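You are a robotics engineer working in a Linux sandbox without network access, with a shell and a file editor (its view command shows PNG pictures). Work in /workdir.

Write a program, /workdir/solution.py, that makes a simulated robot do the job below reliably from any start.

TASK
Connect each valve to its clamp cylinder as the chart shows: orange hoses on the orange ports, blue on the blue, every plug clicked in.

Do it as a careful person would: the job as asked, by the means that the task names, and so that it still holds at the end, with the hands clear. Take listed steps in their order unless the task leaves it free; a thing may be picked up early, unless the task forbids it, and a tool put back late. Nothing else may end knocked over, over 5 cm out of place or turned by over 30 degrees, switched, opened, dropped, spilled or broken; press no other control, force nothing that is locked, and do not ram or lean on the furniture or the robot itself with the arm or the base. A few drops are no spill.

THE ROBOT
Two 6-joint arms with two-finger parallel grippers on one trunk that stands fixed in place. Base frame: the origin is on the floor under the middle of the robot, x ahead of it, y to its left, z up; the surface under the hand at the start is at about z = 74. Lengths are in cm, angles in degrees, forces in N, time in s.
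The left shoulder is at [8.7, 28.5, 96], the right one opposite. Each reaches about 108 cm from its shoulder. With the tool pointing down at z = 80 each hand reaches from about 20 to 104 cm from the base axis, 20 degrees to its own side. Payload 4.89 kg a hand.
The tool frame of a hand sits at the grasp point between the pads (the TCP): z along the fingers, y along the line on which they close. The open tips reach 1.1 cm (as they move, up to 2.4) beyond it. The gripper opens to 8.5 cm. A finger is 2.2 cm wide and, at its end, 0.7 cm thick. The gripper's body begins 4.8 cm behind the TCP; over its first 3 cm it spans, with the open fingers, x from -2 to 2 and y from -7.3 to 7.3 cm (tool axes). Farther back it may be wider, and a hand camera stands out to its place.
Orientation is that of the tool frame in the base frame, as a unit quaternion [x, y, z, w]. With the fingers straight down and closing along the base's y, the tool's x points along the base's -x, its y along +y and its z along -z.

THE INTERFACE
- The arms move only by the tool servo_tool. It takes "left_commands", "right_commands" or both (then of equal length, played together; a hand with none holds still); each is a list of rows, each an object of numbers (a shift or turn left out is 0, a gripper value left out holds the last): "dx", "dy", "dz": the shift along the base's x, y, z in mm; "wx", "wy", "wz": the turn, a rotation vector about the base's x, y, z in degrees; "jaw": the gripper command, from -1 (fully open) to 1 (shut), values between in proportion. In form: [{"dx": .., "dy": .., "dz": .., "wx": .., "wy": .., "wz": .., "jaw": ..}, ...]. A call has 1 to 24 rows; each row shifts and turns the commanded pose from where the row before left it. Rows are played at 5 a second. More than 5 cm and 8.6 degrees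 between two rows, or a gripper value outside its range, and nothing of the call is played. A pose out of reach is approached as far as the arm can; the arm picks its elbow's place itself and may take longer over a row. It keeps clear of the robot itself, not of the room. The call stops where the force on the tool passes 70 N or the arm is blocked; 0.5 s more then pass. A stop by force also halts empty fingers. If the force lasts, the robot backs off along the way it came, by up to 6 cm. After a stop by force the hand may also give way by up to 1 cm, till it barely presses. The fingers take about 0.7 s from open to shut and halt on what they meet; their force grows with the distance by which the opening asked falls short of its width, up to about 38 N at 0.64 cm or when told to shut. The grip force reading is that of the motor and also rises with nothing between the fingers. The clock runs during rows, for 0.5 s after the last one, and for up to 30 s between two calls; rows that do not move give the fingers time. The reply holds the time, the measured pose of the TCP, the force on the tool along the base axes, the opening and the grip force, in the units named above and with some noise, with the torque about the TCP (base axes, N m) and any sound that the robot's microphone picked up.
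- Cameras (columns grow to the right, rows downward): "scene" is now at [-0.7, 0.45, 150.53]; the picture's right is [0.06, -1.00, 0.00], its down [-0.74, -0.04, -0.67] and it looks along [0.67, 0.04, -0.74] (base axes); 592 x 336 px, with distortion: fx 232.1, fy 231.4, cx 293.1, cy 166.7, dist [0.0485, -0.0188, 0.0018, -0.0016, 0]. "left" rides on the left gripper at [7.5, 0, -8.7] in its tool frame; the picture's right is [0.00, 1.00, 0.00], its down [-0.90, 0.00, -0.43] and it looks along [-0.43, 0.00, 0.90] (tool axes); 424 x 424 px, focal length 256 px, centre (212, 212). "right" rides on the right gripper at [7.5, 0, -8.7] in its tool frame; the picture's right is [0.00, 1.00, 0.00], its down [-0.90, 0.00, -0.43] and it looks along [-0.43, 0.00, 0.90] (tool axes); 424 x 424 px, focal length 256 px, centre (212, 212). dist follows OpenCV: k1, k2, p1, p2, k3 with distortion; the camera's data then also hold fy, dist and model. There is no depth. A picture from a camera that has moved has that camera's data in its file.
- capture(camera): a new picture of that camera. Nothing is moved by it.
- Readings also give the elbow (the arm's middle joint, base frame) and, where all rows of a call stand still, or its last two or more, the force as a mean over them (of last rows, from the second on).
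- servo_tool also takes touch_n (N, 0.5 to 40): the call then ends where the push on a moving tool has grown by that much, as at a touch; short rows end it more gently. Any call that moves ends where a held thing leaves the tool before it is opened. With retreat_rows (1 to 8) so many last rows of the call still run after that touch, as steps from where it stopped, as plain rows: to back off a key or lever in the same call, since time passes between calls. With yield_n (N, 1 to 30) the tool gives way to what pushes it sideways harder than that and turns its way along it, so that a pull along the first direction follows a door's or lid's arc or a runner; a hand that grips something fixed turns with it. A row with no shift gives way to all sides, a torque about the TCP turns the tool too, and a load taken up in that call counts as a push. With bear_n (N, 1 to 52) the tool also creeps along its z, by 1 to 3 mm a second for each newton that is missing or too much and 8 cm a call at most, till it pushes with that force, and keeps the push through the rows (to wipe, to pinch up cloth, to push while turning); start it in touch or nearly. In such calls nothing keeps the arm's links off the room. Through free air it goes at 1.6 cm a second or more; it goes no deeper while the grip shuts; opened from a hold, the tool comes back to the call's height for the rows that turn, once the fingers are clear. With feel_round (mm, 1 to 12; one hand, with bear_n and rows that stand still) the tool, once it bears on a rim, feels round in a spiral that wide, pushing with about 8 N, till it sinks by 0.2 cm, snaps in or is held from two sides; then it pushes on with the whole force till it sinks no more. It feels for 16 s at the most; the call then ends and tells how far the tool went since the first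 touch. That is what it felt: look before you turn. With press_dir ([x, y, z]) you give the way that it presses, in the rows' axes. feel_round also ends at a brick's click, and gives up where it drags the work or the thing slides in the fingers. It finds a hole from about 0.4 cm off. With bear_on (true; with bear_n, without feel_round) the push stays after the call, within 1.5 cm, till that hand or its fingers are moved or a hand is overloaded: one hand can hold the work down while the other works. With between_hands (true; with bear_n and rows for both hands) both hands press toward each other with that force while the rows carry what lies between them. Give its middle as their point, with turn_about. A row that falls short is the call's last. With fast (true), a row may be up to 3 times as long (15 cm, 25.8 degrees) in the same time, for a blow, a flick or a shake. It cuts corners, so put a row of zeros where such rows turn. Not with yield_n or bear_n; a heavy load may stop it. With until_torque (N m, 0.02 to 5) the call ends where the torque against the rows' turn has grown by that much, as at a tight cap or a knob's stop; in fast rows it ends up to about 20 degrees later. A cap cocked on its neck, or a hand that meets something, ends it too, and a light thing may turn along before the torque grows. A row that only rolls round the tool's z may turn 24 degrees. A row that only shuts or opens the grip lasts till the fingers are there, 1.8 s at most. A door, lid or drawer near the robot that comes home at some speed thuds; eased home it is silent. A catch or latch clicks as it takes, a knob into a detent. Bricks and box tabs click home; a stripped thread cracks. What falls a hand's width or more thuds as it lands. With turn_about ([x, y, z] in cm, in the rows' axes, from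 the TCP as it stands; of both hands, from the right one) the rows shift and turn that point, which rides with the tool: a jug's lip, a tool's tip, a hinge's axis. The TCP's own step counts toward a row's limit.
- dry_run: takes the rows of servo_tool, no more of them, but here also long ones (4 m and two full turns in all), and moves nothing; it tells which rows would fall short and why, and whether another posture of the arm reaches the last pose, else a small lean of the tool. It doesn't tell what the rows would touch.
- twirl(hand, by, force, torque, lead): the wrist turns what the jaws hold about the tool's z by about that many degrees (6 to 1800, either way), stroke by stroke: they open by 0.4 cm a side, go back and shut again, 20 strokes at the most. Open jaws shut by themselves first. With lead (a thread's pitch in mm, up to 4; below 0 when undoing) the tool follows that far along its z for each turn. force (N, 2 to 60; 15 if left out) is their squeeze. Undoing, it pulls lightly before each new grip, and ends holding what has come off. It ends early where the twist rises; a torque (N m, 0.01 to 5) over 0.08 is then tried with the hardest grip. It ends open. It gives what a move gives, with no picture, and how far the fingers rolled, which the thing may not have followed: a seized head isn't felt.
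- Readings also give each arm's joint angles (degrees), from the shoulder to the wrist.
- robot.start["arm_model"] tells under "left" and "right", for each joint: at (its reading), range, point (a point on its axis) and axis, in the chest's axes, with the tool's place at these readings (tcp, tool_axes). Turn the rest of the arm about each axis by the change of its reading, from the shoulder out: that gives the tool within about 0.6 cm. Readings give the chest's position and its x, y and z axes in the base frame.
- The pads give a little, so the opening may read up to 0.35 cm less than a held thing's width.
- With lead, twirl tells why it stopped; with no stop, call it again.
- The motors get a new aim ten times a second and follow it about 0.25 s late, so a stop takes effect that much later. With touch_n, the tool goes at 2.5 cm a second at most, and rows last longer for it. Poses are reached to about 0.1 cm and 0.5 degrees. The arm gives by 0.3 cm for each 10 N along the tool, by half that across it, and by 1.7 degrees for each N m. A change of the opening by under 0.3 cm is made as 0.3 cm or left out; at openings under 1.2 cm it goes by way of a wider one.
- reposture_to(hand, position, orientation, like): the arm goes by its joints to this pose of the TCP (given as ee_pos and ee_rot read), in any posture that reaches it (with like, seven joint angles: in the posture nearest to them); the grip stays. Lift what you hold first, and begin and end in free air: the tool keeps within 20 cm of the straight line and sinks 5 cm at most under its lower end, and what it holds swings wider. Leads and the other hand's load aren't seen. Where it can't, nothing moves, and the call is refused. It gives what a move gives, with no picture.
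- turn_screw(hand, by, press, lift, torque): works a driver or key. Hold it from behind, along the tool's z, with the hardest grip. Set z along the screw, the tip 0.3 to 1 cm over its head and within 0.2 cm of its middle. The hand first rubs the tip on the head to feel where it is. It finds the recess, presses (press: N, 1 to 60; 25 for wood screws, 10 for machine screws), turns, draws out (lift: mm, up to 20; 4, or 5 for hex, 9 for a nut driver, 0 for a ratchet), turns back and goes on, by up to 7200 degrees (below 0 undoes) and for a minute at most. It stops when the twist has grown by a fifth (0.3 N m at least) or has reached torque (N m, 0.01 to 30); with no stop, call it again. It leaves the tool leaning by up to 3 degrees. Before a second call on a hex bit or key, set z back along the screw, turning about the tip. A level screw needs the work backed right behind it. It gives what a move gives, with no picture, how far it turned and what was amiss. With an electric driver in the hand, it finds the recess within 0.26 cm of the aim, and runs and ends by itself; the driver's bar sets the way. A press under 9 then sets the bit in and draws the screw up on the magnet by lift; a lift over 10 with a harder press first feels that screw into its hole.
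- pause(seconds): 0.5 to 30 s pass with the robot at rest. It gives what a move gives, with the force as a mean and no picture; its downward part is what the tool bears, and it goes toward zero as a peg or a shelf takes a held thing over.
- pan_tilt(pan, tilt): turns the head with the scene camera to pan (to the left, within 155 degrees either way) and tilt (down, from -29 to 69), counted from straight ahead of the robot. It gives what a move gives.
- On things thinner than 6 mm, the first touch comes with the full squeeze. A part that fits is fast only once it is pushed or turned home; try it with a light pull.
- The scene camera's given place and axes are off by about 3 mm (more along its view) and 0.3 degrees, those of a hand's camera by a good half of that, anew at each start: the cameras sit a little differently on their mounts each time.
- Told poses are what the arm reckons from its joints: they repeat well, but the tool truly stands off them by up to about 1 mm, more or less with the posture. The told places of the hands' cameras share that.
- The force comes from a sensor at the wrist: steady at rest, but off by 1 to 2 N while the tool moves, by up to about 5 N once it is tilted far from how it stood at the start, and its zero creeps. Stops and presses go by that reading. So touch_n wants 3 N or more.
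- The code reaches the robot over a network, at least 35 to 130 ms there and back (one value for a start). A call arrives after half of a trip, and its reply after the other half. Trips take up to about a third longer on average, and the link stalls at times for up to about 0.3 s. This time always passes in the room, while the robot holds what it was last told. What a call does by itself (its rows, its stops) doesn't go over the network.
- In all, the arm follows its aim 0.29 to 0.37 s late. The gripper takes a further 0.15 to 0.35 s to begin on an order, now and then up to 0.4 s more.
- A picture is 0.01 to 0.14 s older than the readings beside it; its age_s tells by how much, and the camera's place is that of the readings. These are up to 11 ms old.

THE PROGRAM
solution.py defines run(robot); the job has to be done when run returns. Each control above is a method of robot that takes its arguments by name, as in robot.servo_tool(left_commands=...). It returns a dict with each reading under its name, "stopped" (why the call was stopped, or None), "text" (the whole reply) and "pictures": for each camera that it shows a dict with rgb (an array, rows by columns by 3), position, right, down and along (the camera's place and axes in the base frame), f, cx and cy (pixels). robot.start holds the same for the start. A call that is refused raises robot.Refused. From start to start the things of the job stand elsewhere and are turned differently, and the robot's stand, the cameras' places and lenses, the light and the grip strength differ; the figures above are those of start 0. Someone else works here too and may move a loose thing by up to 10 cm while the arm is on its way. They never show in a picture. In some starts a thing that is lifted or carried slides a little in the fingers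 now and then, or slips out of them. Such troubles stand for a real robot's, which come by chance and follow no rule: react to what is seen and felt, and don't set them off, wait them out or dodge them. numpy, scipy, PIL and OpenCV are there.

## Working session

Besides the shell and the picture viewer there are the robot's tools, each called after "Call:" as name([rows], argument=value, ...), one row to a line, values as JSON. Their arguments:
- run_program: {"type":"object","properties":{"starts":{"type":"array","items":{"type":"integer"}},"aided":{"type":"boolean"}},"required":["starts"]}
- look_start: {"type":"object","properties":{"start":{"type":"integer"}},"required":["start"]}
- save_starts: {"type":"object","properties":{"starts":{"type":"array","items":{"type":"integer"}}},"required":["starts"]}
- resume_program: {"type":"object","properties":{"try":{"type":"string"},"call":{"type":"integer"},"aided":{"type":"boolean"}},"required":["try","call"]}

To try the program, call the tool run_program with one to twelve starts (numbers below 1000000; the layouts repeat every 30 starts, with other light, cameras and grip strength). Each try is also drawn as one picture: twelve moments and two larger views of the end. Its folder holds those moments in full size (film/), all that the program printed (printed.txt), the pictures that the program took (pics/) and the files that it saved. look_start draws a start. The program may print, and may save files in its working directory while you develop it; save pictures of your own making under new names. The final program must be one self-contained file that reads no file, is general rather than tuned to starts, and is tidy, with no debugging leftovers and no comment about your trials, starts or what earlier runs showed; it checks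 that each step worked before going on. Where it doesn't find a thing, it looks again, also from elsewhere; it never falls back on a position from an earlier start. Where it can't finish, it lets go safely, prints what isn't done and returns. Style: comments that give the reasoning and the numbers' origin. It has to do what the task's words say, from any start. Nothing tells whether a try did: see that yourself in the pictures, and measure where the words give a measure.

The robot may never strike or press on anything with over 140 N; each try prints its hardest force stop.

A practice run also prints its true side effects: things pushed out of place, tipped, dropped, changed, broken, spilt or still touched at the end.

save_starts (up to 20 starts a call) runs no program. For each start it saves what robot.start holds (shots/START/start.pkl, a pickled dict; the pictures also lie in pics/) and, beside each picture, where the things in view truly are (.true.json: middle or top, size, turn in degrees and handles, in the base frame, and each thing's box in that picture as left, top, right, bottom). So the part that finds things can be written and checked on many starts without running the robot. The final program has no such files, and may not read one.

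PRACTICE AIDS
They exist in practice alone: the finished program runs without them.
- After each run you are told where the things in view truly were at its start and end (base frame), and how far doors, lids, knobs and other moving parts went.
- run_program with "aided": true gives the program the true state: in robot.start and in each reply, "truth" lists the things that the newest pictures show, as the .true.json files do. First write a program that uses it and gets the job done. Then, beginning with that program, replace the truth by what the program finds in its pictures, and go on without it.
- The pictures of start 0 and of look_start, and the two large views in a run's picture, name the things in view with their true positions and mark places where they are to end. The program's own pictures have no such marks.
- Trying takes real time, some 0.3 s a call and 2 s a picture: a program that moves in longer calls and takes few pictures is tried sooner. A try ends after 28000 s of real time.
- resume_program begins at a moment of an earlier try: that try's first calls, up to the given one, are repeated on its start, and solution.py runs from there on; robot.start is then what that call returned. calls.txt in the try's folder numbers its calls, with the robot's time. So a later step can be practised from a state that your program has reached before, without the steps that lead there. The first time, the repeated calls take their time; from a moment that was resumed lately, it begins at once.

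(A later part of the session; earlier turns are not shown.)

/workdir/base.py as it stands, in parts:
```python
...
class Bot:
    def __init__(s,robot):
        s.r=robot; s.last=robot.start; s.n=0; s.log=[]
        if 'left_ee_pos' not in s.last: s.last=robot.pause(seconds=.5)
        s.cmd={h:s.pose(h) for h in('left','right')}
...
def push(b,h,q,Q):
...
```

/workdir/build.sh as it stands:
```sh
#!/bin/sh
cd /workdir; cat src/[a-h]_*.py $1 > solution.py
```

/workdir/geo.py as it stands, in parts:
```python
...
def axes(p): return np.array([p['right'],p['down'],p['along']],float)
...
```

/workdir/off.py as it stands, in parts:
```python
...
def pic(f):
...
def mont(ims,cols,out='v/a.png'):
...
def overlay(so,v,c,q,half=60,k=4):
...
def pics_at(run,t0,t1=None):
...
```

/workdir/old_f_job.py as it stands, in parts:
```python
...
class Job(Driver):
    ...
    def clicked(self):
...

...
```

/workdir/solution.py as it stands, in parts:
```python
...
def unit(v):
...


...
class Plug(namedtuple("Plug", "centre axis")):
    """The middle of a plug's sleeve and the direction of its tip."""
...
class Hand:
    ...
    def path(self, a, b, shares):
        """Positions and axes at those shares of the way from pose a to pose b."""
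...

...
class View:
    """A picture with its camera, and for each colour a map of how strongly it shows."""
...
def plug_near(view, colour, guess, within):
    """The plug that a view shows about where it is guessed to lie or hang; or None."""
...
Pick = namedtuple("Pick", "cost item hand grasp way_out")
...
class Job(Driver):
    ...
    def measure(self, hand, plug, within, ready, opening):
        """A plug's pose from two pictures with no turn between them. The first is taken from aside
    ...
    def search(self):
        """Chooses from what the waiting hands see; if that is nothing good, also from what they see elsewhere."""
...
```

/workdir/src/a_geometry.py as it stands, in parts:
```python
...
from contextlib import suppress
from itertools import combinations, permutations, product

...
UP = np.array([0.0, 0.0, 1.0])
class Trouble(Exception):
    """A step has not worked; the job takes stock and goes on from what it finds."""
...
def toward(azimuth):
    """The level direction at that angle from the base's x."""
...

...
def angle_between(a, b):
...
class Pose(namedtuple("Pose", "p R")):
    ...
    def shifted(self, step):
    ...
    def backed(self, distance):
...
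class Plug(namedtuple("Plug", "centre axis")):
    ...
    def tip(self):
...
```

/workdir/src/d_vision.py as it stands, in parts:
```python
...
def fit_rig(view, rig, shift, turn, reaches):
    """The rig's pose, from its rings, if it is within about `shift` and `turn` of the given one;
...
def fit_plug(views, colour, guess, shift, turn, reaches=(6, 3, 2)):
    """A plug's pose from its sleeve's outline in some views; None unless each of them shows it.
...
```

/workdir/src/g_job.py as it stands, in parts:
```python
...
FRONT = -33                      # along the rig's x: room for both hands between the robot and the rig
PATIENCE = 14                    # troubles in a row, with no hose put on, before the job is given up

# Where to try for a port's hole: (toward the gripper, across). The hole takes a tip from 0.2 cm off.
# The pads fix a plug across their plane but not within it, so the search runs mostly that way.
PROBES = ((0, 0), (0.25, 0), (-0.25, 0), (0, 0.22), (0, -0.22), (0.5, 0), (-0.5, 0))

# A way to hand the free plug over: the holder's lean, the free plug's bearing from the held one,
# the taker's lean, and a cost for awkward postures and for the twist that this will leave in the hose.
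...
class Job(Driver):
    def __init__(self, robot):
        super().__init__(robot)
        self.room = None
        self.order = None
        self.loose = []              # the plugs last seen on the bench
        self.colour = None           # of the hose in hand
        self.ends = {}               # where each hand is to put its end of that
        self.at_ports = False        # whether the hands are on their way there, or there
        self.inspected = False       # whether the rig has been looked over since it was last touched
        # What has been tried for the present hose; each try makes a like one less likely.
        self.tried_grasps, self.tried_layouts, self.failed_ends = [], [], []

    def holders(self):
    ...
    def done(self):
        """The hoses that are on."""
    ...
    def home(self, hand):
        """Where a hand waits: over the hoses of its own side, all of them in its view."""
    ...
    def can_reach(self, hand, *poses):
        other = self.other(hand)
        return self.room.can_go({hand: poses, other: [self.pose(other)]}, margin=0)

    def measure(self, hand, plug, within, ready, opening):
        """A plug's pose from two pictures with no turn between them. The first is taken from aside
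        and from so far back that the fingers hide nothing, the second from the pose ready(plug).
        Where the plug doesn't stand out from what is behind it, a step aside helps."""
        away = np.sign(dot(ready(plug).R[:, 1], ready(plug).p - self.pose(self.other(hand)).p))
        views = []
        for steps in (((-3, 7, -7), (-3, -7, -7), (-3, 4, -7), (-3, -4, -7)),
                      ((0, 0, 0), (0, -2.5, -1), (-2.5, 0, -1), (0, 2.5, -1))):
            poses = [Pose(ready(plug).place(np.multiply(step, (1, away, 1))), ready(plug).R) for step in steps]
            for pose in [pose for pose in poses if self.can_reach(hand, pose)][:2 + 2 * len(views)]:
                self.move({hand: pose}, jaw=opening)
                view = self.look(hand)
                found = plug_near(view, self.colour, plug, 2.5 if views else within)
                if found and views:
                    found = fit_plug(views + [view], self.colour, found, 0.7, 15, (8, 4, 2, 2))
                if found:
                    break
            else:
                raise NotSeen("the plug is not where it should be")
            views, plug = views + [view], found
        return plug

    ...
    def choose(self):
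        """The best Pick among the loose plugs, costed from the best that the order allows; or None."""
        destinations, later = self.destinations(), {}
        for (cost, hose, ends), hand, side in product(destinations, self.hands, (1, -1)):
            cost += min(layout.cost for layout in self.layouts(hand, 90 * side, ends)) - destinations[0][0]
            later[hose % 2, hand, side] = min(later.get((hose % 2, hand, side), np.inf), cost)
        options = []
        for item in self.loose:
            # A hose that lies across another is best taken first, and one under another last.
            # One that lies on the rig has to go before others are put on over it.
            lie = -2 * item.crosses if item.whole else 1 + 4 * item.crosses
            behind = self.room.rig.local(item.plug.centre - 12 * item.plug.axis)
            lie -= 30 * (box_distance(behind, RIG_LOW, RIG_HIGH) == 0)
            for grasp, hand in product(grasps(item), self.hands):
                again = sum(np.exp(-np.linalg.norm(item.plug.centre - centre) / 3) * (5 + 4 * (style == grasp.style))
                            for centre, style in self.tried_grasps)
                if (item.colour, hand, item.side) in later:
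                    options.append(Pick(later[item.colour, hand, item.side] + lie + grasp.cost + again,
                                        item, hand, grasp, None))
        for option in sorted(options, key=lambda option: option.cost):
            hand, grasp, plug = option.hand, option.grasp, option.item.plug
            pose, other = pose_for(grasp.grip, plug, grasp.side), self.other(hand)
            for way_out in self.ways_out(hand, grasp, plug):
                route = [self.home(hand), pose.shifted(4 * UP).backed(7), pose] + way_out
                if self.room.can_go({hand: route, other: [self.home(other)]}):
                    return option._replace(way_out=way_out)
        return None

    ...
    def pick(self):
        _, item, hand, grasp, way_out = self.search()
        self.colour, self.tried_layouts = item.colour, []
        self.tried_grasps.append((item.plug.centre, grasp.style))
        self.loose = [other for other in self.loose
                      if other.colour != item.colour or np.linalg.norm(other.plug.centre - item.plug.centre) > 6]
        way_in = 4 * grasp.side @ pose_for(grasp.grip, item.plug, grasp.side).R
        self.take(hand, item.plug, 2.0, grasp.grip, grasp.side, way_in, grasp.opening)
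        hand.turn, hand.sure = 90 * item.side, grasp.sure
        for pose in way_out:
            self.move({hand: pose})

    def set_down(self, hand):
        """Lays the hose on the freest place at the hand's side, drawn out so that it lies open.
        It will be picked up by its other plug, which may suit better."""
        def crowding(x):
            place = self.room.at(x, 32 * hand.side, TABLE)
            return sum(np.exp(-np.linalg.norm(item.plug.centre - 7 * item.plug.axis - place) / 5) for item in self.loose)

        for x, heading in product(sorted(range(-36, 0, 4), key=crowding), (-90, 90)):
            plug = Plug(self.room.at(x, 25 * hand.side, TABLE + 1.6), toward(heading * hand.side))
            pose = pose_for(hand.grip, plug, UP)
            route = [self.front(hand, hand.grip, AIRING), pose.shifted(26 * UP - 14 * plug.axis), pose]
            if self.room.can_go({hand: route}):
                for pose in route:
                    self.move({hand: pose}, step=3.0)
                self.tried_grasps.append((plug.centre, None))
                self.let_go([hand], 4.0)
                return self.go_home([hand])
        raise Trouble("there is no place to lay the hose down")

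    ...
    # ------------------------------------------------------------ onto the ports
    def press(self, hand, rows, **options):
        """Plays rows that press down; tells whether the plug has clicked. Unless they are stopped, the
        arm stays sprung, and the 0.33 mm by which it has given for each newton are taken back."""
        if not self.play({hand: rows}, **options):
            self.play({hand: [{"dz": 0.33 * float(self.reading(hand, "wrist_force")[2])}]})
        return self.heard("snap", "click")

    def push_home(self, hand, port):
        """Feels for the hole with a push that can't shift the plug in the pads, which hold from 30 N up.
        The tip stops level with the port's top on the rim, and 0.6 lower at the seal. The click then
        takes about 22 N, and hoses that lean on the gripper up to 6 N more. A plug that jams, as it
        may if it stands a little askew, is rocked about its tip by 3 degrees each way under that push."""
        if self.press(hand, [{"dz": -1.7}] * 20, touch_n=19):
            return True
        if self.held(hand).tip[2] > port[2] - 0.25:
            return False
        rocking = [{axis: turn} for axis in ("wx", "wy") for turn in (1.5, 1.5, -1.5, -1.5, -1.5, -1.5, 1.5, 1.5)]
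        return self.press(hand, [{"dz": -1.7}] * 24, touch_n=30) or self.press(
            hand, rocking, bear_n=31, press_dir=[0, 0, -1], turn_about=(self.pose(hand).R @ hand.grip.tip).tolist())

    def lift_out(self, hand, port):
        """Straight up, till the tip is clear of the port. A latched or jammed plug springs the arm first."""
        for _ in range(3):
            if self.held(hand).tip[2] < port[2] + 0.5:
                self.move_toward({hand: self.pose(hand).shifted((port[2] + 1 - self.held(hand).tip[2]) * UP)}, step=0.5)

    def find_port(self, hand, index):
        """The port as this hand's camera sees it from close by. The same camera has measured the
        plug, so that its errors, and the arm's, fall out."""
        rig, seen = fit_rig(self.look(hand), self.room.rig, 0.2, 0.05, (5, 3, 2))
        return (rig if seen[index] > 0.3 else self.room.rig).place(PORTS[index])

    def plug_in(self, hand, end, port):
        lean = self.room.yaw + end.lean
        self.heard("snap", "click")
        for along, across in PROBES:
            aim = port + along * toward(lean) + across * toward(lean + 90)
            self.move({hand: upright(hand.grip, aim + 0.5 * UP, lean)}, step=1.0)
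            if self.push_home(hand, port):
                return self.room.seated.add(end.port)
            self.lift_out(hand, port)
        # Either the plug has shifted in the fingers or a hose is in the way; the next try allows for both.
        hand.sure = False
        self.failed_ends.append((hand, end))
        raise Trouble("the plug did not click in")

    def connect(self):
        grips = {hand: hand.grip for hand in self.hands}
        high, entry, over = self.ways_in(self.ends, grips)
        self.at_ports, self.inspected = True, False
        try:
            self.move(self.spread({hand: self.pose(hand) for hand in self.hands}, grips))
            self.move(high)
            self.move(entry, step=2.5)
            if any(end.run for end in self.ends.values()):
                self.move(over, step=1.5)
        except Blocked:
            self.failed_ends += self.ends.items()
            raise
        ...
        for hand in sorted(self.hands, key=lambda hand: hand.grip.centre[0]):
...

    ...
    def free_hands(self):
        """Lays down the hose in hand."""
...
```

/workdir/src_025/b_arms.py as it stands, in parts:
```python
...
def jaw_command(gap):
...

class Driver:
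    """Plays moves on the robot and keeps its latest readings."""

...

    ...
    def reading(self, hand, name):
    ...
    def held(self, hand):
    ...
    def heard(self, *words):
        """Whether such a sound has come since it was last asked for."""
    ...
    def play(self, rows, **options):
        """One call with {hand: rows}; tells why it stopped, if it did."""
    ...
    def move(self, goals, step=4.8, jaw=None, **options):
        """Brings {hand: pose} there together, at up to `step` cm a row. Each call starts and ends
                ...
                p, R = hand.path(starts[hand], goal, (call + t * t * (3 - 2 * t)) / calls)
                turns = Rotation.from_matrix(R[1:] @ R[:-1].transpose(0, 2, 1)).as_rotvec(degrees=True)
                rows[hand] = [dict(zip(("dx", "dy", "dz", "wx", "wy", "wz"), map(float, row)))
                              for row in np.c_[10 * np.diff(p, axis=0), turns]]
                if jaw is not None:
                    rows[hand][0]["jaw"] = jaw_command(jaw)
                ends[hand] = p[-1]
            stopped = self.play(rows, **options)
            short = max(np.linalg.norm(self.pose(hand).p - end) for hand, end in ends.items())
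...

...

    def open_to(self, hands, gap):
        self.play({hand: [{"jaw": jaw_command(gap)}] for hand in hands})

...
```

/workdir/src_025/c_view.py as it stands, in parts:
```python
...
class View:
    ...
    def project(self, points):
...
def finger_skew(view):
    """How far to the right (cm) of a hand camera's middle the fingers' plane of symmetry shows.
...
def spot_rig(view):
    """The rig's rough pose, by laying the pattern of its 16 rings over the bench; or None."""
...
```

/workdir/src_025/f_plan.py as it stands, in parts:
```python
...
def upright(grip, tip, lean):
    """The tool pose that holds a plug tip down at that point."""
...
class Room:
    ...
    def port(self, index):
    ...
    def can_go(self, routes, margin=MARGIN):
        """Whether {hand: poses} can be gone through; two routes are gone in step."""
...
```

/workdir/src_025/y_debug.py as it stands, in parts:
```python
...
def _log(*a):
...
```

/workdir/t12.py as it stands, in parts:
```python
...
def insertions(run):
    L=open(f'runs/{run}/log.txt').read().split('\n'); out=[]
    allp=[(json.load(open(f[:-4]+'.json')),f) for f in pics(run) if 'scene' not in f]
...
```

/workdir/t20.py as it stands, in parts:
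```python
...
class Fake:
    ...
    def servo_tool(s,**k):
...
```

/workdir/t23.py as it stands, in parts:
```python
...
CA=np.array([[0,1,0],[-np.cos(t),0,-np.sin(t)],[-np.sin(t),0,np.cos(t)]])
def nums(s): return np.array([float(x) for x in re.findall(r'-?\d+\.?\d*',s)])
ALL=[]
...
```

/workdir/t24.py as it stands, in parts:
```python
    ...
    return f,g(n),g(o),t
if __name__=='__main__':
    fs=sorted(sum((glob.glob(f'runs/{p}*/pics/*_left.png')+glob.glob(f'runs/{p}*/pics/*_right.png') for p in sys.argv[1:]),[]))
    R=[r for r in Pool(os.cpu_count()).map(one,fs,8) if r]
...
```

View /workdir/v/a.png

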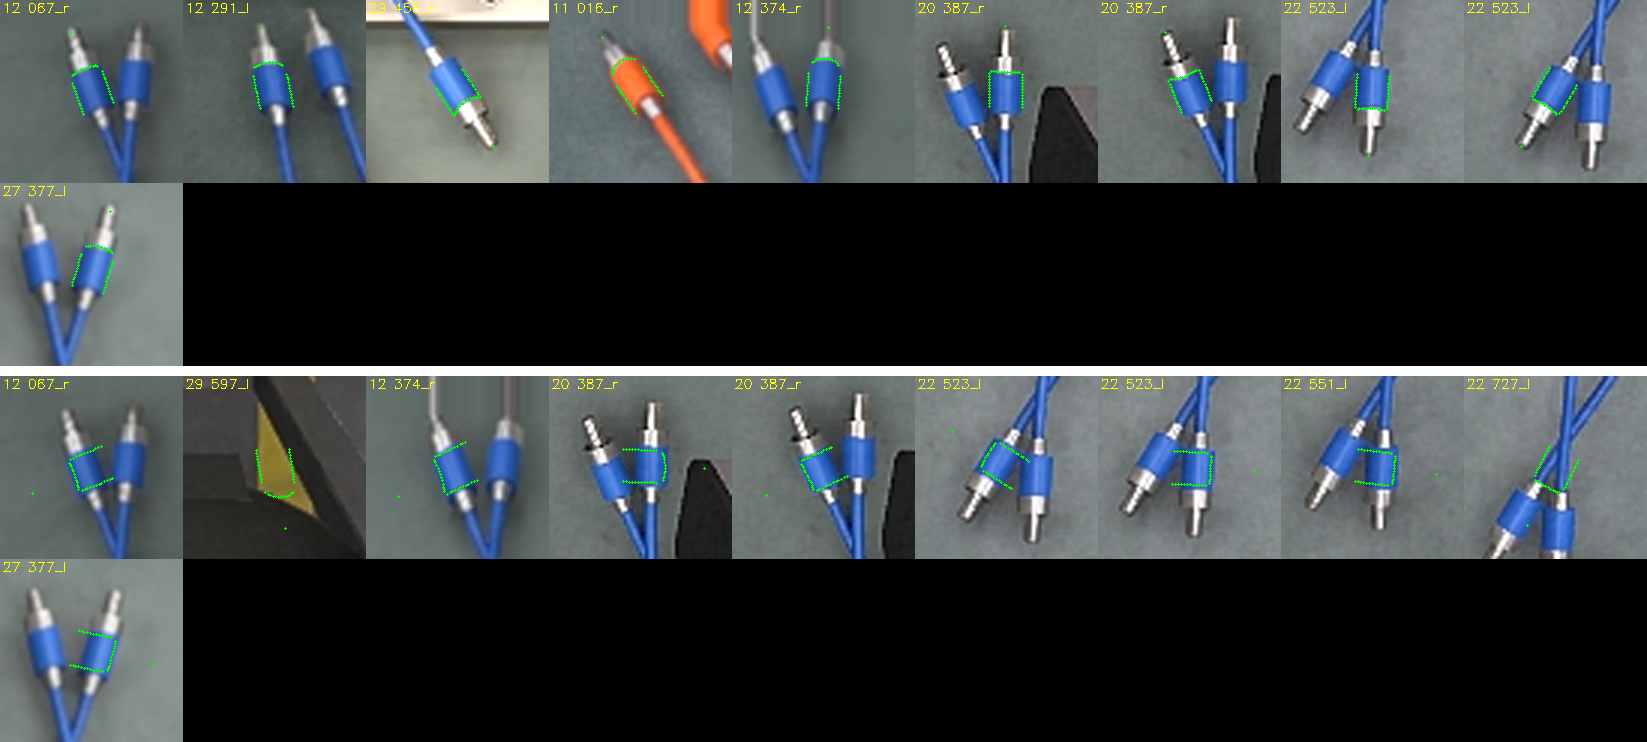

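```bash
cd /workdir && cat > t25.py <<'E'
# old vs new plug_near on the pictures taken in measure()
from off import *
import solution as so, old025 as ol, time
from multiprocessing import Pool
cv2.setNumThreads(1)
def nums(s): return np.array([float(x) for x in re.findall(r'-?\d+\.?\d*',s)])
def one(run):
    L=open(f'runs/{run}/log.txt').read().split('\n'); out=[]; guess=None
    for l in L:
        m=re.search(r'^ *([\d.]+) +-> Pick.*?Plug\[(.*?)\]\[(.*?)\],(\d)',l)
        if m: guess=(nums(m[2]),nums(m[3])); col=int(m[4]); within=2; t0=float(m[1])+1
        m=re.search(r'^ *([\d.]+) +-> \(\(.*Plug\[(.*?)\]\[(.*?)\]',l)
        if m: guess=(nums(m[2]),nums(m[3])); within=6; t0=float(m[1])+1
        m=re.search(r'^ *([\d.]+) +(grip |TROUBLE in take)',l)
        if m and guess is not None:
            g={so:so.Plug(guess[0],so.unit(guess[1])),ol:ol.Plug(guess[0],so.unit(guess[1]))}; w=within
            for f in pics_at(run,t0+.5,float(m[1])-.01 if 'grip' in m[2] else float(m[1])+.05):
                d=pic(f); t=time.time(); a=so.plug_near(so.View(d),col,g[so],w); t=time.time()-t; b=ol.plug_near(ol.View(d),col,g[ol],w)
                out.append((f,col,a and tuple(a),b and tuple(b),tuple(g[so]),t))
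                if a or b: g={so:so.Plug(*(a or b)),ol:ol.Plug(*(a or b))}; w=2.5
            guess=None
    return out
if __name__=='__main__':
    R=sum(Pool(2).map(one,[d[5:] for p in sys.argv[1:] for d in sorted(glob.glob(f'runs/{p}*'))],1),[])
    import collections; c=collections.Counter(); ims=[]
    for f,col,a,b,g,t in R:
        k='neither' if not a and not b else 'new only' if not b else 'old only' if not a else 'same' if np.linalg.norm(a[0]-b[0])<.8 and a[1]@b[1]>.97 else 'differ'
        c[k]+=1
        if k!='same':
            im=overlay(so,so.View(pic(f)),col,so.Plug(*(a or b or g)),90,1).copy(); cv2.putText(im,k+' '+f.split('/')[1][9:]+' '+os.path.basename(f)[:5],(2,12),0,.45,(255,255,0)); ims.append((k,im))
    print(c,np.mean([r[5] for r in R]),max(r[5] for r in R))
    mont([i for k,i in sorted(ims,key=lambda x:x[0],reverse=True)][:45],9)
E
time python3 t25.py 025
```

```text
Counter({'same': 412, 'neither': 30, 'old only': 4, 'new only': 1}) 0.09281766868010996 0.3879506587982178
real	0m36.220s
user	1m4.788s
sys	0m4.758s
```

View /workdir/v/a.png

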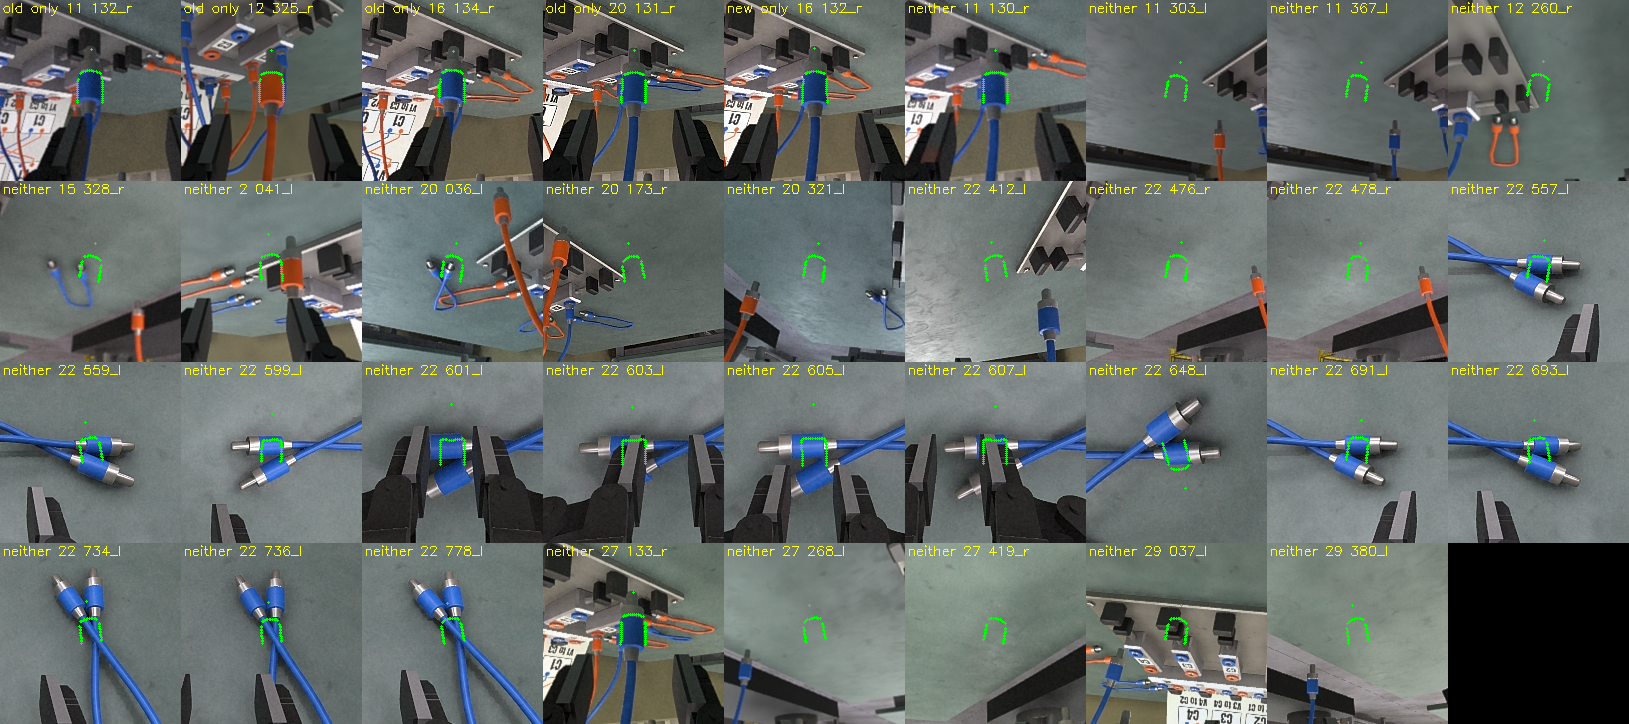

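```bash
cd /workdir && cat > t26.py <<'E'
from t25 import *
fo=so.fit_outlines
def fo2(*a,**k):
    r=fo(*a,**k); print('     seen',[s.reshape(3,-1).mean(1) for s in r.seen], r.values); return r
ims=[]
for run,names in (('025_start11',('132_r','130_r')),('025_start12',('325_r',)),('025_start16',('134_r',)),('025_start20',('131_r',)),('025_start27',('133_r',))):
    R=one(run)
    so.fit_outlines=fo2
    for f,col,a,b,g,t in R:
        if any(n in f for n in names):
            print(f); v=so.View(pic(f)); g=so.Plug(*g)
            so.plug_near(v,col,g,2.5)
            im=overlay(so,v,col,g,45,3); m=v.project(g.centre)
            c=cv2.getRectSubPix(v.colour[col],(91,91),tuple(map(float,m))); c=cv2.resize(np.clip(c*500,0,255).astype(np.uint8),None,fx=3,fy=3,interpolation=0)
            c=np.dstack([c,c,np.where(c>100,255,c).astype(np.uint8)])
            ims.append(np.vstack([im,c]))
    so.fit_outlines=fo
mont(ims,6)
E
python3 t26.py
```

```text
runs/025_start11/pics/130_right.png
     seen [array([0.42, 1.  , 0.83])] [-1.19 -1.38  0.7  -0.01  0.13]
runs/025_start11/pics/132_right.png
     seen [array([1.  , 0.42, 0.92])] [-1.21 -0.93  0.46 -0.03  0.01]
runs/025_start12/pics/325_right.png
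     seen [array([0.5 , 0.92, 0.75])] [-1.54 -1.79  0.99 -0.09 -0.09]
     seen [array([0.  , 0.75, 0.58])] [ 0.59 -0.08 -0.4  -0.15 -0.  ]
runs/025_start16/pics/134_right.png
     seen [array([1.  , 0.42, 1.  ])] [ 0.11 -0.04  0.07 -0.06  0.02]
runs/025_start20/pics/131_right.png
     seen [array([0.25, 1.  , 0.92])] [-1.2  -0.99  0.54  0.02  0.21]
runs/025_start27/pics/133_right.png
     seen [array([0.42, 1.  , 0.92])] [-1.02 -1.09  0.4  -0.05  0.07]
```

View /workdir/v/a.png

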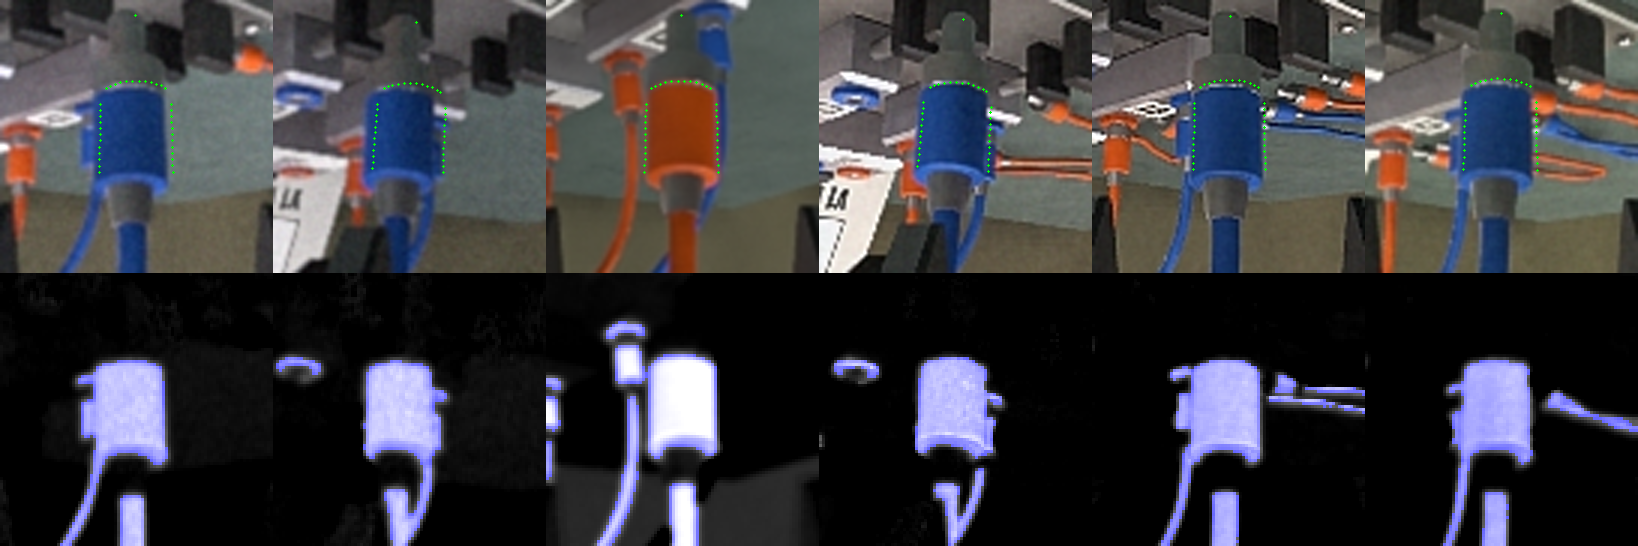

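```bash
cd /workdir && cat > t27.py <<'E'
# two-view fits of all takes: edge shares, misses; and what came of them
from t25 import *
fo=so.fit_outlines; last=[None]
def fo2(*a,**k): last[0]=fo(*a,**k); return last[0]
def shifts(run):
    P=sorted(glob.glob(f'runs/{run}/pics/*.png')); shift={}
    for h in('right','left'):
        f=[f for f in P if h in f and not os.path.basename(f).startswith('000')][0]
        v=so.View(pic(f)); sk=so.finger_skew(v); v.position-=sk*v.axes[0]
        rig,_=so.fit_rig(v,so.spot_rig(v),.5,1.,(5,3,2)); shift[h]=np.array([-sk,0,rig.p[2]-79])
    return shift
def two(run):
    sh=shifts(run); so.fit_outlines=fo2
    L=open(f'runs/{run}/log.txt').read().split('\n'); out=[]; guess=None
    for i,l in enumerate(L):
        m=re.search(r'^ *([\d.]+) +-> Pick.*?Plug\[(.*?)\]\[(.*?)\],(\d)',l)
        if m: guess=(nums(m[2]),nums(m[3])); col=int(m[4]); within=2; t0=float(m[1])+1
        m=re.search(r'^ *([\d.]+) +-> \(\(.*Plug\[(.*?)\]\[(.*?)\]',l)
        if m: guess=(nums(m[2]),nums(m[3])); within=6; t0=float(m[1])+1
        m=re.search(r'^ *([\d.]+) +grip (left|right)',l)
        if m and guess is not None:
            h=m[2]; g=so.Plug(guess[0],so.unit(guess[1])); views=[]; res=None; singles=[]
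            for f in pics_at(run,t0+.5,float(m[1])-.01):
                v=so.View(pic(f)); v.position+=sh[h]@v.axes
                a=so.plug_near(v,col,g,2.5 if views else within)
                if a: singles.append(a)
                if a and views:
                    a=so.fit_plug(views+[v],col,a,0.7,15,(8,4,2,2))
                    if a: res=(f,[s.reshape(3,-1).mean(1).min() for s in last[0].seen],np.linalg.norm(singles[0].centre-a.centre),np.linalg.norm(singles[-1].centre-a.centre),so.angle_between(singles[0].axis,a.axis),so.angle_between(singles[-1].axis,a.axis)); break
                elif a: views=[v]; g=a
            j=next((k for k in range(i,len(L)) if 'plug_in '+h in L[k] or 'grip '+h in L[k] and k>i),None)
            code=''
            if j and 'plug_in' in L[j]:
                for x in L[j+1:]:
                    if 'SEAT' in x or 'TROUBLE' in x: code+='' if 'SEAT' in x else 'F'; break
                    if "'touch_n': 19" in x: code+='a'
                    if 'bear_n' in x: code+='w'
            if res: out.append((run,m[1],within,code)+res)
            guess=None
    so.fit_outlines=fo
    return out
if __name__=='__main__':
    R=sum(Pool(2).map(two,[d[5:] for p in sys.argv[1:] for d in sorted(glob.glob(f'runs/{p}*'))],1),[])
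    for r in R:
        if r[3] not in('a','') or min(r[5])<.7: print(r[0][4:],r[1],'hang' if r[2]==6 else 'lie ',r[3].ljust(8)[:8],np.array(r[5]),np.array(r[6:]))
    for w in(2,6):
        A=np.array([[min(r[5]),*r[6:]] for r in R if r[2]==w and r[3]=='a']); print(w,len(A),np.percentile(A,[5,25,50,75,95],axis=0).T)
E
python3 t27.py 025
```

```text
start12 157.4 hang aaw      [1. 1.] [0.23 0.32 4.39 0.66]
start15 158.9 hang aaa      [1. 1.] [0.21 0.14 4.75 3.66]
start15 433.8 hang aa       [1. 1.] [0.45 0.51 2.51 2.17]
start15 679.9 hang aaw      [1. 1.] [0.39 0.45 2.92 0.67]
start16 255.7 hang a        [1.  0.5] [0.47 0.39 1.75 0.7 ]
start16 307.0 lie  aaaw     [1. 1.] [0.17 0.18 1.84 2.  ]
start2 270.9 lie  aaa      [1. 1.] [0.03 0.02 0.82 0.81]
start2 300.2 hang aa       [0.83 0.92] [0.97 0.69 3.57 0.54]
start2 530.0 lie  aaaw     [1. 1.] [0.06 0.12 3.63 4.58]
start20 414.2 hang aaa      [1. 1.] [0.68 0.21 1.72 1.65]
start20 560.3 lie  aaa      [1. 1.] [0.01 0.02 0.82 0.42]
start20 640.8 hang aaw      [1. 1.] [0.37 0.39 1.63 1.49]
start22 325.2 hang aaa      [1.   0.67] [0.24 0.43 3.06 2.13]
start22 417.8 hang aaa      [1. 1.] [0.36 0.33 1.45 1.83]
start22 480.1 lie  awaawawa [1. 1.] [0.24 0.22 0.71 0.64]
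start22 649.4 hang awawawaw [1. 1.] [0.98 0.71 1.96 1.85]
start22 836.7 hang a        [0.67 1.  ] [0.39 0.23 0.93 1.16]
start25 241.9 hang a        [1.   0.67] [0.73 0.54 1.03 1.52]
start27 77.9 hang aa       [1. 1.] [0.61 0.43 2.84 0.7 ]
start27 217.8 lie  aaa      [1. 1.] [0.03 0.07 0.55 1.33]
start27 248.8 hang a        [1.  0.5] [0.35 0.66 0.44 0.82]
start29 148.0 hang aw       [1. 1.] [0.4  0.21 0.69 0.74]
start29 637.6 hang aaa      [1. 1.] [0.4  0.23 0.56 2.53]
start7 479.3 hang aaa      [1. 1.] [0.18 0.26 1.64 1.4 ]
start9 48.9 lie  aaaaaawa [1. 1.] [0.02 0.04 0.93 1.05]
start9 299.6 lie  aaaw     [1. 1.] [0.03 0.06 2.32 2.33]
start9 463.4 lie  aaawaaaa [1. 1.] [0.02 0.06 2.57 2.18]
start9 713.9 lie  aaawawaw [1. 1.] [0.1  0.1  1.54 1.89]
start9 956.9 hang a        [1.  0.5] [0.83 0.35 5.29 5.86]
2 77 [[1.   1.   1.   1.   1.  ]
 [0.02 0.05 0.08 0.12 0.22]
 [0.01 0.03 0.09 0.12 0.23]
 [0.28 0.59 1.33 1.87 3.61]
 [0.17 0.57 1.11 2.14 3.42]]
6 92 [[0.71 1.   1.   1.   1.  ]
 [0.19 0.38 0.54 0.75 1.13]
 [0.17 0.34 0.47 0.6  0.88]
 [0.32 0.88 1.68 2.45 3.75]
 [0.29 0.8  1.51 2.33 3.78]]
```

```bash
cd /workdir && for s in 29 9 27 16 7 12 25 15 2 11 20 22; do echo -n "$s: "; grep -h " grip " runs/025_start$s/log.txt | sed -E 's/.*grip (l|r).*gap ([0-9.]+) ([0-9]+)N.*/\1\2:\3/' | head -8 | tr '\n' ' '; echo; done; cat t20.py
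```

```text
29: r1.63:35 l1.63:35 r1.60:36 l1.63:35 r1.60:35 l1.60:35 r1.63:35 l1.60:34 
9: r1.60:40 l1.64:40 r1.64:40 r1.60:40 l1.64:40 l1.60:40 r1.64:40 l1.60:39 
27: r1.60:41 l1.63:41 r1.60:40 l1.63:41 l1.60:41 r1.63:41 l1.60:41 r1.60:41 
16: r1.60:42 l1.60:43 l1.65:43 r1.60:43 l1.60:43 r1.65:43 l1.60:43 r1.65:44 
7: r1.60:42 l1.60:42 r1.60:42 l1.64:42 l1.60:42 r1.60:42 l1.60:42 r1.64:42 
12: r1.60:31 l1.60:31 r1.60:30 l1.65:31 r1.60:31 l1.65:30 l1.60:31 r1.65:31 
25: r1.60:28 l1.60:28 r1.60:28 l1.65:28 l1.60:28 r1.65:28 l1.60:28 r1.60:28 
15: r1.63:44 l1.63:44 r1.60:44 l1.63:44 r1.60:44 l1.63:44 l1.60:44 r1.63:44 
2: r1.59:35 l1.64:35 l1.59:35 r1.59:34 l1.59:35 r1.64:34 l1.59:35 r1.59:35 
11: l1.63:35 r1.63:35 l1.60:35 r1.60:34 l1.60:35 r1.63:35 l1.60:35 r1.60:35 
20: r1.61:29 l1.63:29 r1.61:29 l1.63:29 l1.61:29 r1.61:29 l1.61:29 r1.63:29 
22: l1.60:34 r1.60:34 r1.60:33 l1.64:34 r1.64:34 l1.60:34 r1.60:34 l1.60:34 
# offline smoke test with a fake robot that follows the rows; pictures from an earlier run
from off import *
import pickle,time
import solution
from solution import *
class Fake:
    class Refused(Exception): pass
    def __init__(s,k):
        s.start=pickle.load(open(f'shots/{k}/start.pkl','rb')); s.now={k:v for k,v in s.start.items() if k!='pictures'}; s.now['time_s']=0
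    def servo_tool(s,**k):
        n=s.now=dict(s.now); n['stopped']=None; n['heard']=None
        for h in('left','right'):
            rows=k.get(h+'_commands',[]); assert len(rows)<=24
            for r in rows:
                d=np.array([r.get(a,0) for a in('dx','dy','dz')]); w=np.array([r.get(a,0) for a in('wx','wy','wz')]); assert np.linalg.norm(d)<=50 and np.linalg.norm(w)<=8.6,(d,w)
                if k.get('touch_n')==19: d=d*.56; n['heard']='snap'; n['stopped']='touch'
                n[h+'_ee_pos']=np.array(n[h+'_ee_pos'])+d/10; n[h+'_ee_rot']=(Rotation.from_rotvec(w,degrees=True)*Rotation.from_quat(n[h+'_ee_rot'])).as_quat()
                if 'jaw' in r: n[h+'_finger_gap']=max(1.6,(1-r['jaw'])/2*8.52)
        n['time_s']+=.6+.2*max(len(k.get(h+'_commands',[])) for h in('left','right'))
        return n
for s in map(int,sys.argv[1:]):
    if os.path.exists('log.txt'): os.remove('log.txt')
    j=Job(Fake(s)); solution._J[0]=j; j.room=Room(rig_pose(*RIG[s],79,0)); loose=[]
    links,m=read_chart(View(pic(pics(f'013_start{s}','left')[2])),j.room.rig); j.room.chart=(m-21,m+21); j.order=Order(j.room,j.hands,links)
    for h in j.hands: loose+=survey_bench(View(pic(pics(f'013_start{s}',h.name)[1])))
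    j.go_home(j.hands); j.look=lambda h:h; j.loose=loose
    solution.survey_bench=lambda h:[l for l in j.left_over if (l.plug.centre[1]>RIG[s][1])==(h.side>0)]
    solution.plug_near=lambda v,c,g,w:g; F=solution.fit_plug; solution.fit_plug=lambda v,c,g,*a:g; j.find_port=lambda h,i:j.room.port(i); solution.shows_seated=lambda *a:True
    j.left_over=loose; p0=j.pick
    def pick(): p0(); j.left_over=j.loose
    j.pick=pick; t=time.time(); j.work(); print(s,RIG[s],len(loose),'done',len(j.done()),j.now['time_s'],round(time.time()-t,1))
    print('  ',*[re.sub(r'.*Pick\(([-\d.]+),Loose.*\],(\d),side(-?1),(w.),(x.)\),(.)[a-z]+,Grasp\(([0-9.]+),slant(-?\d+).*\n',r'\6\2\4\5(\1,\8)',l) for l in open('log.txt') if 'Pick' in l])
    solution.fit_plug=F
```

```bash
cd /workdir && python3 - <<'E'
import glob,re,numpy as np
z=[]
for d in glob.glob('runs/025*'):
    L=open(d+'/log.txt').read().split('\n'); off=0; bad=False
    for i,l in enumerate(L):
        if 'port off' in l: off=float(re.findall(r'-?\d+\.?\d*',l.split('port off')[1])[2]); bad=False
        if 'bear_n' in l: bad=True
        if "'touch_n': 19" in l and not bad and 'snap' not in l: z.append(float(re.findall(r'-?\d+\.?\d*',l.split('tip')[1])[2])-off)
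h,e=np.histogram(z,np.arange(-1.4,.4,.1)); print(*['%.1f:%d'%x for x in zip(e,h)])
E
python3 - <<'E'
p='/workdir/src/b_arms.py'; s=open(p).read()
s=s.replace('''class Driver:''','''def rows_along(p, R):
    """The rows that lead through those positions and axes."""
    turns = Rotation.from_matrix(R[1:] @ R[:-1].transpose(0, 2, 1)).as_rotvec(degrees=True)
    return [dict(zip(("dx", "dy", "dz", "wx", "wy", "wz"), map(float, row)))
            for row in np.c_[10 * np.diff(p, axis=0), turns]]


class Driver:''')
s=s.replace('''                turns = Rotation.from_matrix(R[1:] @ R[:-1].transpose(0, 2, 1)).as_rotvec(degrees=True)
                rows[hand] = [dict(zip(("dx", "dy", "dz", "wx", "wy", "wz"), map(float, row)))
                              for row in np.c_[10 * np.diff(p, axis=0), turns]]
                if jaw is not None:
                    rows[hand][0]["jaw"] = jaw_command(jaw)
                ends[hand] = p[-1]
''','''                rows[hand], ends[hand] = rows_along(p, R), p[-1]
                if jaw is not None:
                    rows[hand][0]["jaw"] = jaw_command(jaw)
''')
s=s.replace('''    def open_to(self''','''    def would_reach(self, hand, *poses):
        """Asks the robot, which also knows its trunk and shoulders, about the way through up to six poses."""
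        rows = [row for a, b in zip((self.pose(hand),) + poses, poses)
                for row in rows_along(*hand.path(a, b, np.linspace(0, 1, 5)))]
        try:
            return "fall short" not in self.robot.dry_run(**{f"{hand.name}_commands": rows})["text"]
        except self.robot.Refused:
            return False

    def open_to(self''')
open(p,'w').write(s)

p='/workdir/src/g_job.py'; s=open(p).read()
s=s.replace('''        return self.room.can_go({hand: poses, other: [self.pose(other)]}, margin=0)
''','''        return self.room.can_go({hand: poses, other: [self.pose(other)]}, margin=0) and self.would_reach(hand, *poses)
''')
s=s.replace('''            for pose in [pose for pose in poses if self.can_reach(hand, pose)][:2 + 2 * len(views)]:''','''            for pose in islice((pose for pose in poses if self.can_reach(hand, pose)), 2 + 2 * len(views)):''')
s=s.replace('''                route = [self.home(hand), pose.shifted(4 * UP).backed(7), pose] + way_out
                if self.room.can_go({hand: route, other: [self.home(other)]}):
''','''                route = [self.home(hand), pose.shifted(4 * UP).backed(7), pose] + way_out
                if self.room.can_go({hand: route, other: [self.home(other)]}) and self.would_reach(hand, *route[1:]):
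''')
s=s.replace('''            if self.room.can_go({hand: route}):
                for pose in route:''','''            if self.room.can_go({hand: route}) and self.would_reach(hand, *route):
                for pose in route:''')
s=s.replace('''# Where to try for a port's hole: (toward the gripper, across). The hole takes a tip from 0.2 cm off.
# The pads fix a plug across their plane but not within it, so the search runs mostly that way.
PROBES = ((0, 0), (0.25, 0), (-0.25, 0), (0, 0.22), (0, -0.22), (0.5, 0), (-0.5, 0))
''','''# Where to try for a port's hole: (toward the gripper, across). The hole takes a tip from 0.2 cm off.
# The pads fix a plug across their plane but not within it, so the search runs mostly that way.
# It is centred 0.1 beyond the port, as the pads' give lets a tip stand that much nearer to the gripper.
PROBES = np.array([(0, 0), (-0.25, 0), (0.25, 0), (0, 0.22), (0, -0.22), (-0.5, 0), (0.5, 0)]) - (0.1, 0)
''')
a=s.index('    def press(self'); b=s.index('    def lift_out')
s=s[:a]+'''    def press(self, hand, rows, **options):
        """Plays rows that press down. Unless they are stopped, the arm stays sprung, and the
        0.33 mm by which it has given for each newton are taken back."""
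        if not self.play({hand: rows}, **options):
            self.play({hand: [{"dz": 0.33 * float(self.reading(hand, "wrist_force")[2])}]})

    def find_hole(self, hand, port, lean):
        """Feels for the hole with a push that can't shift the plug in the pads, which hold from 30 N up.
        The tip stops level with the port's top on the rim, and at least 0.6 lower at the seal."""
        for along, across in PROBES:
            aim = port + along * toward(lean) + across * toward(lean + 90)
            self.move({hand: upright(hand.grip, aim + 0.5 * UP, lean)}, step=1.0)
            self.press(hand, [{"dz": -1.7}] * 20, touch_n=19)
            if self.held(hand).tip[2] < port[2] - 0.3:
                return True
            self.lift_out(hand, port)
        return False

    def push_home(self, hand):
        """Tells whether the plug has clicked. That takes about 22 N, and hoses that lean on the gripper
        up to 6 N more. A plug that jams, as it may if it stands a little askew, is rocked about its
        tip by 3 degrees each way under that push."""
        rocking = [{axis: turn} for axis in ("wx", "wy") for turn in (1.5, 1.5, -1.5, -1.5, -1.5, -1.5, 1.5, 1.5)]
        about_tip = (self.pose(hand).R @ hand.grip.tip).tolist()
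        for rows, options in (([{"dz": -1.7}] * 24, {"touch_n": 30}),
                              (rocking, {"bear_n": 31, "press_dir": [0, 0, -1], "turn_about": about_tip})):
            if self.heard(*CLICK):
                return True
            self.press(hand, rows, **options)
        return self.heard(*CLICK)

'''+s[b:]
a=s.index('    def plug_in(self'); b=s.index('    def connect(self')
s=s[:a]+'''    def plug_in(self, hand, end, port):
        self.heard(*CLICK)           # forgets any earlier click
        if self.find_hole(hand, port, self.room.yaw + end.lean) and self.push_home(hand):
            return self.room.seated.add(end.port)
        # Either the plug has shifted in the fingers or a hose is in the way; the next try allows for both.
        hand.sure = self.flat_grip_holds = False
        self.failed_ends.append((hand, end))
        raise Trouble("the plug did not click in")

'''+s[b:]
s=s.replace("PATIENCE = 14 ",'CLICK = ("snap", "click")        # what the microphone may call a plug\'s latching\nPATIENCE = 14 ')
s=s.replace('''        # What has been tried for the present hose''','''        self.flat_grip_holds = True  # whether the shallow grip from the bench is still trusted for plugging in
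        # What has been tried for the present hose''')
s=s.replace("90 * item.side, grasp.sure\n","90 * item.side, grasp.sure and self.flat_grip_holds\n")
open(p,'w').write(s)
p='/workdir/src/a_geometry.py'; s=open(p).read()
s=s.replace("import combinations, permutations","import combinations, islice, permutations")
open(p,'w').write(s)
s=open('/workdir/t20.py').read()
s=s.replace("    def servo_tool(s,**k):","    def dry_run(s,**k):\n        assert all(len(r)<=24 for r in k.values()); return {'text':'every row is in reach'}\n    def servo_tool(s,**k):")
s=s.replace("h.name)[1])))","h.name)[1])),j.room.rig)").replace("lambda h:[l for","lambda h,r:[l for")
s=s.replace("for s in map(int,sys.argv[1:]):","SB=survey_bench\nfor s in map(int,sys.argv[1:]):")
open('/workdir/t20.py','w').write(s)
E
./build.sh src/y_debug.py && time python3 t20.py 29 15 9
```

```text
-1.4:0 -1.3:4 -1.2:8 -1.1:23 -1.0:58 -0.9:39 -0.8:8 -0.7:5 -0.6:0 -0.5:1 -0.4:1 -0.3:0 -0.2:0 -0.1:11 0.0:21 0.1:5 0.2:2
29 [85.  5.] 15 done 8 625.2 2.9
   r1w0x0(-24.0,70) l0w1x1(-1.4,42) l0w1x0(0.5,36) l1w1x0(0.7,36) r0w1x0(0.1,36) l1w0x1(7.4,36) r0w1x0(0.7,36) r1w0x0(8.3,78)
15 [75. -5.] 16 done 8 611.8000000000004 0.9
   r1w1x1(-1.0,42) r0w1x0(0.1,36) l1w1x0(0.4,36) l0w1x0(0.1,36) l0w0x0(4.5,70) r1w1x0(3.7,36) r0w0x1(5.7,36) r1w0x0(2.9,36)
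9 [80. 10.] 16 done 8 587.0000000000001 0.9
   l1w1x0(0.3,36) l0w1x0(0.5,36) l0w1x0(0.7,36) r1w1x0(0.7,36) r0w0x0(1.1,36) l1w0x0(3.1,36) r0w1x1(6.5,42) r1w0x1(6.7,36)
real	0m35.523s
user	0m34.032s
sys	0m1.668s
```

```bash
cd /workdir && python3 - <<'E'
p='/workdir/src/g_job.py'; s=open(p).read()
s=s.replace("# It is centred 0.1 beyond the port, as the pads' give lets a tip stand that much nearer to the gripper.","# It is centred 0.1 beyond the port: measured on seated plugs, a tip is that much nearer to the gripper\n# than reckoned.")
open(p,'w').write(s)
import pickle,os
for k in range(30):
    if os.path.exists(f'shots/{k}/start.pkl'): print(k,pickle.load(open(f'shots/{k}/start.pkl','rb'))['left_ee_pos'][0],end='; ')
E
cat > src/z_faults.py <<'E'


# ======== fault injection (practice only)
_FAULTY = [False]; _FIRED = set()
def _due(self, name, count):
    if _FAULTY[0] and name not in _FIRED and len(self.done()) == count:
        _FIRED.add(name); _log("FAULT", name); return True
_pk1 = Job.pick
def _pk(self):
    _pk1(self)
    if _due(self, "drop after pick", 1): self.open_to(self.holders(), 4.0)
Job.pick = _pk
_pi1 = Job.plug_in
def _pi2(self, hand, end, port):
    second = any(e.port in self.room.seated for e in self.ends.values())
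    if not second and _due(self, "slip at hover", 3): self.open_to([hand], 3.0)
    if second and _due(self, "second slips", 5): self.open_to([hand], 3.0)
    if second and _due(self, "second fails", 2):
        hand.sure = False; self.failed_ends.append((hand, end)); raise Trouble("injected")
    _pi1(self, hand, end, port)
Job.plug_in = _pi2
_cn1 = Job.connect
def _cn(self):
    if _due(self, "lay down", 0): return self.free_hands()
    _cn1(self)
Job.connect = _cn
_run1 = run
def run(robot):
    global _LIMIT
    _FAULTY[0] = round(robot.start["left_ee_pos"][0], 2) in _WITH
    _LIMIT = 2200 if _FAULTY[0] else 1600
    _run1(robot)
E
```

```text
0 61.5; 1 63.21; 2 65.91; 3 53.12; 4 52.93; 5 63.43; 6 64.1; 7 57.85; 8 52.8; 9 57.18; 10 57.17; 11 57.43; 12 53.91; 13 53.24; 14 57.55; 15 52.58; 16 58.93; 17 55.43; 18 62.8; 19 55.11; 20 59.4; 21 57.93; 22 63.49; 23 53.74; 24 54.25; 25 65.01; 26 51.99; 27 62.4; 28 60.91; 29 67.98; 
```

```bash
cd /workdir && echo "_WITH = (61.5, 63.21, 53.12, 52.93)" >> src/z_faults.py && ./build.sh "src/y_debug.py src/z_faults.py" && python3 -c "import solution"
```

```text
(no output)
```

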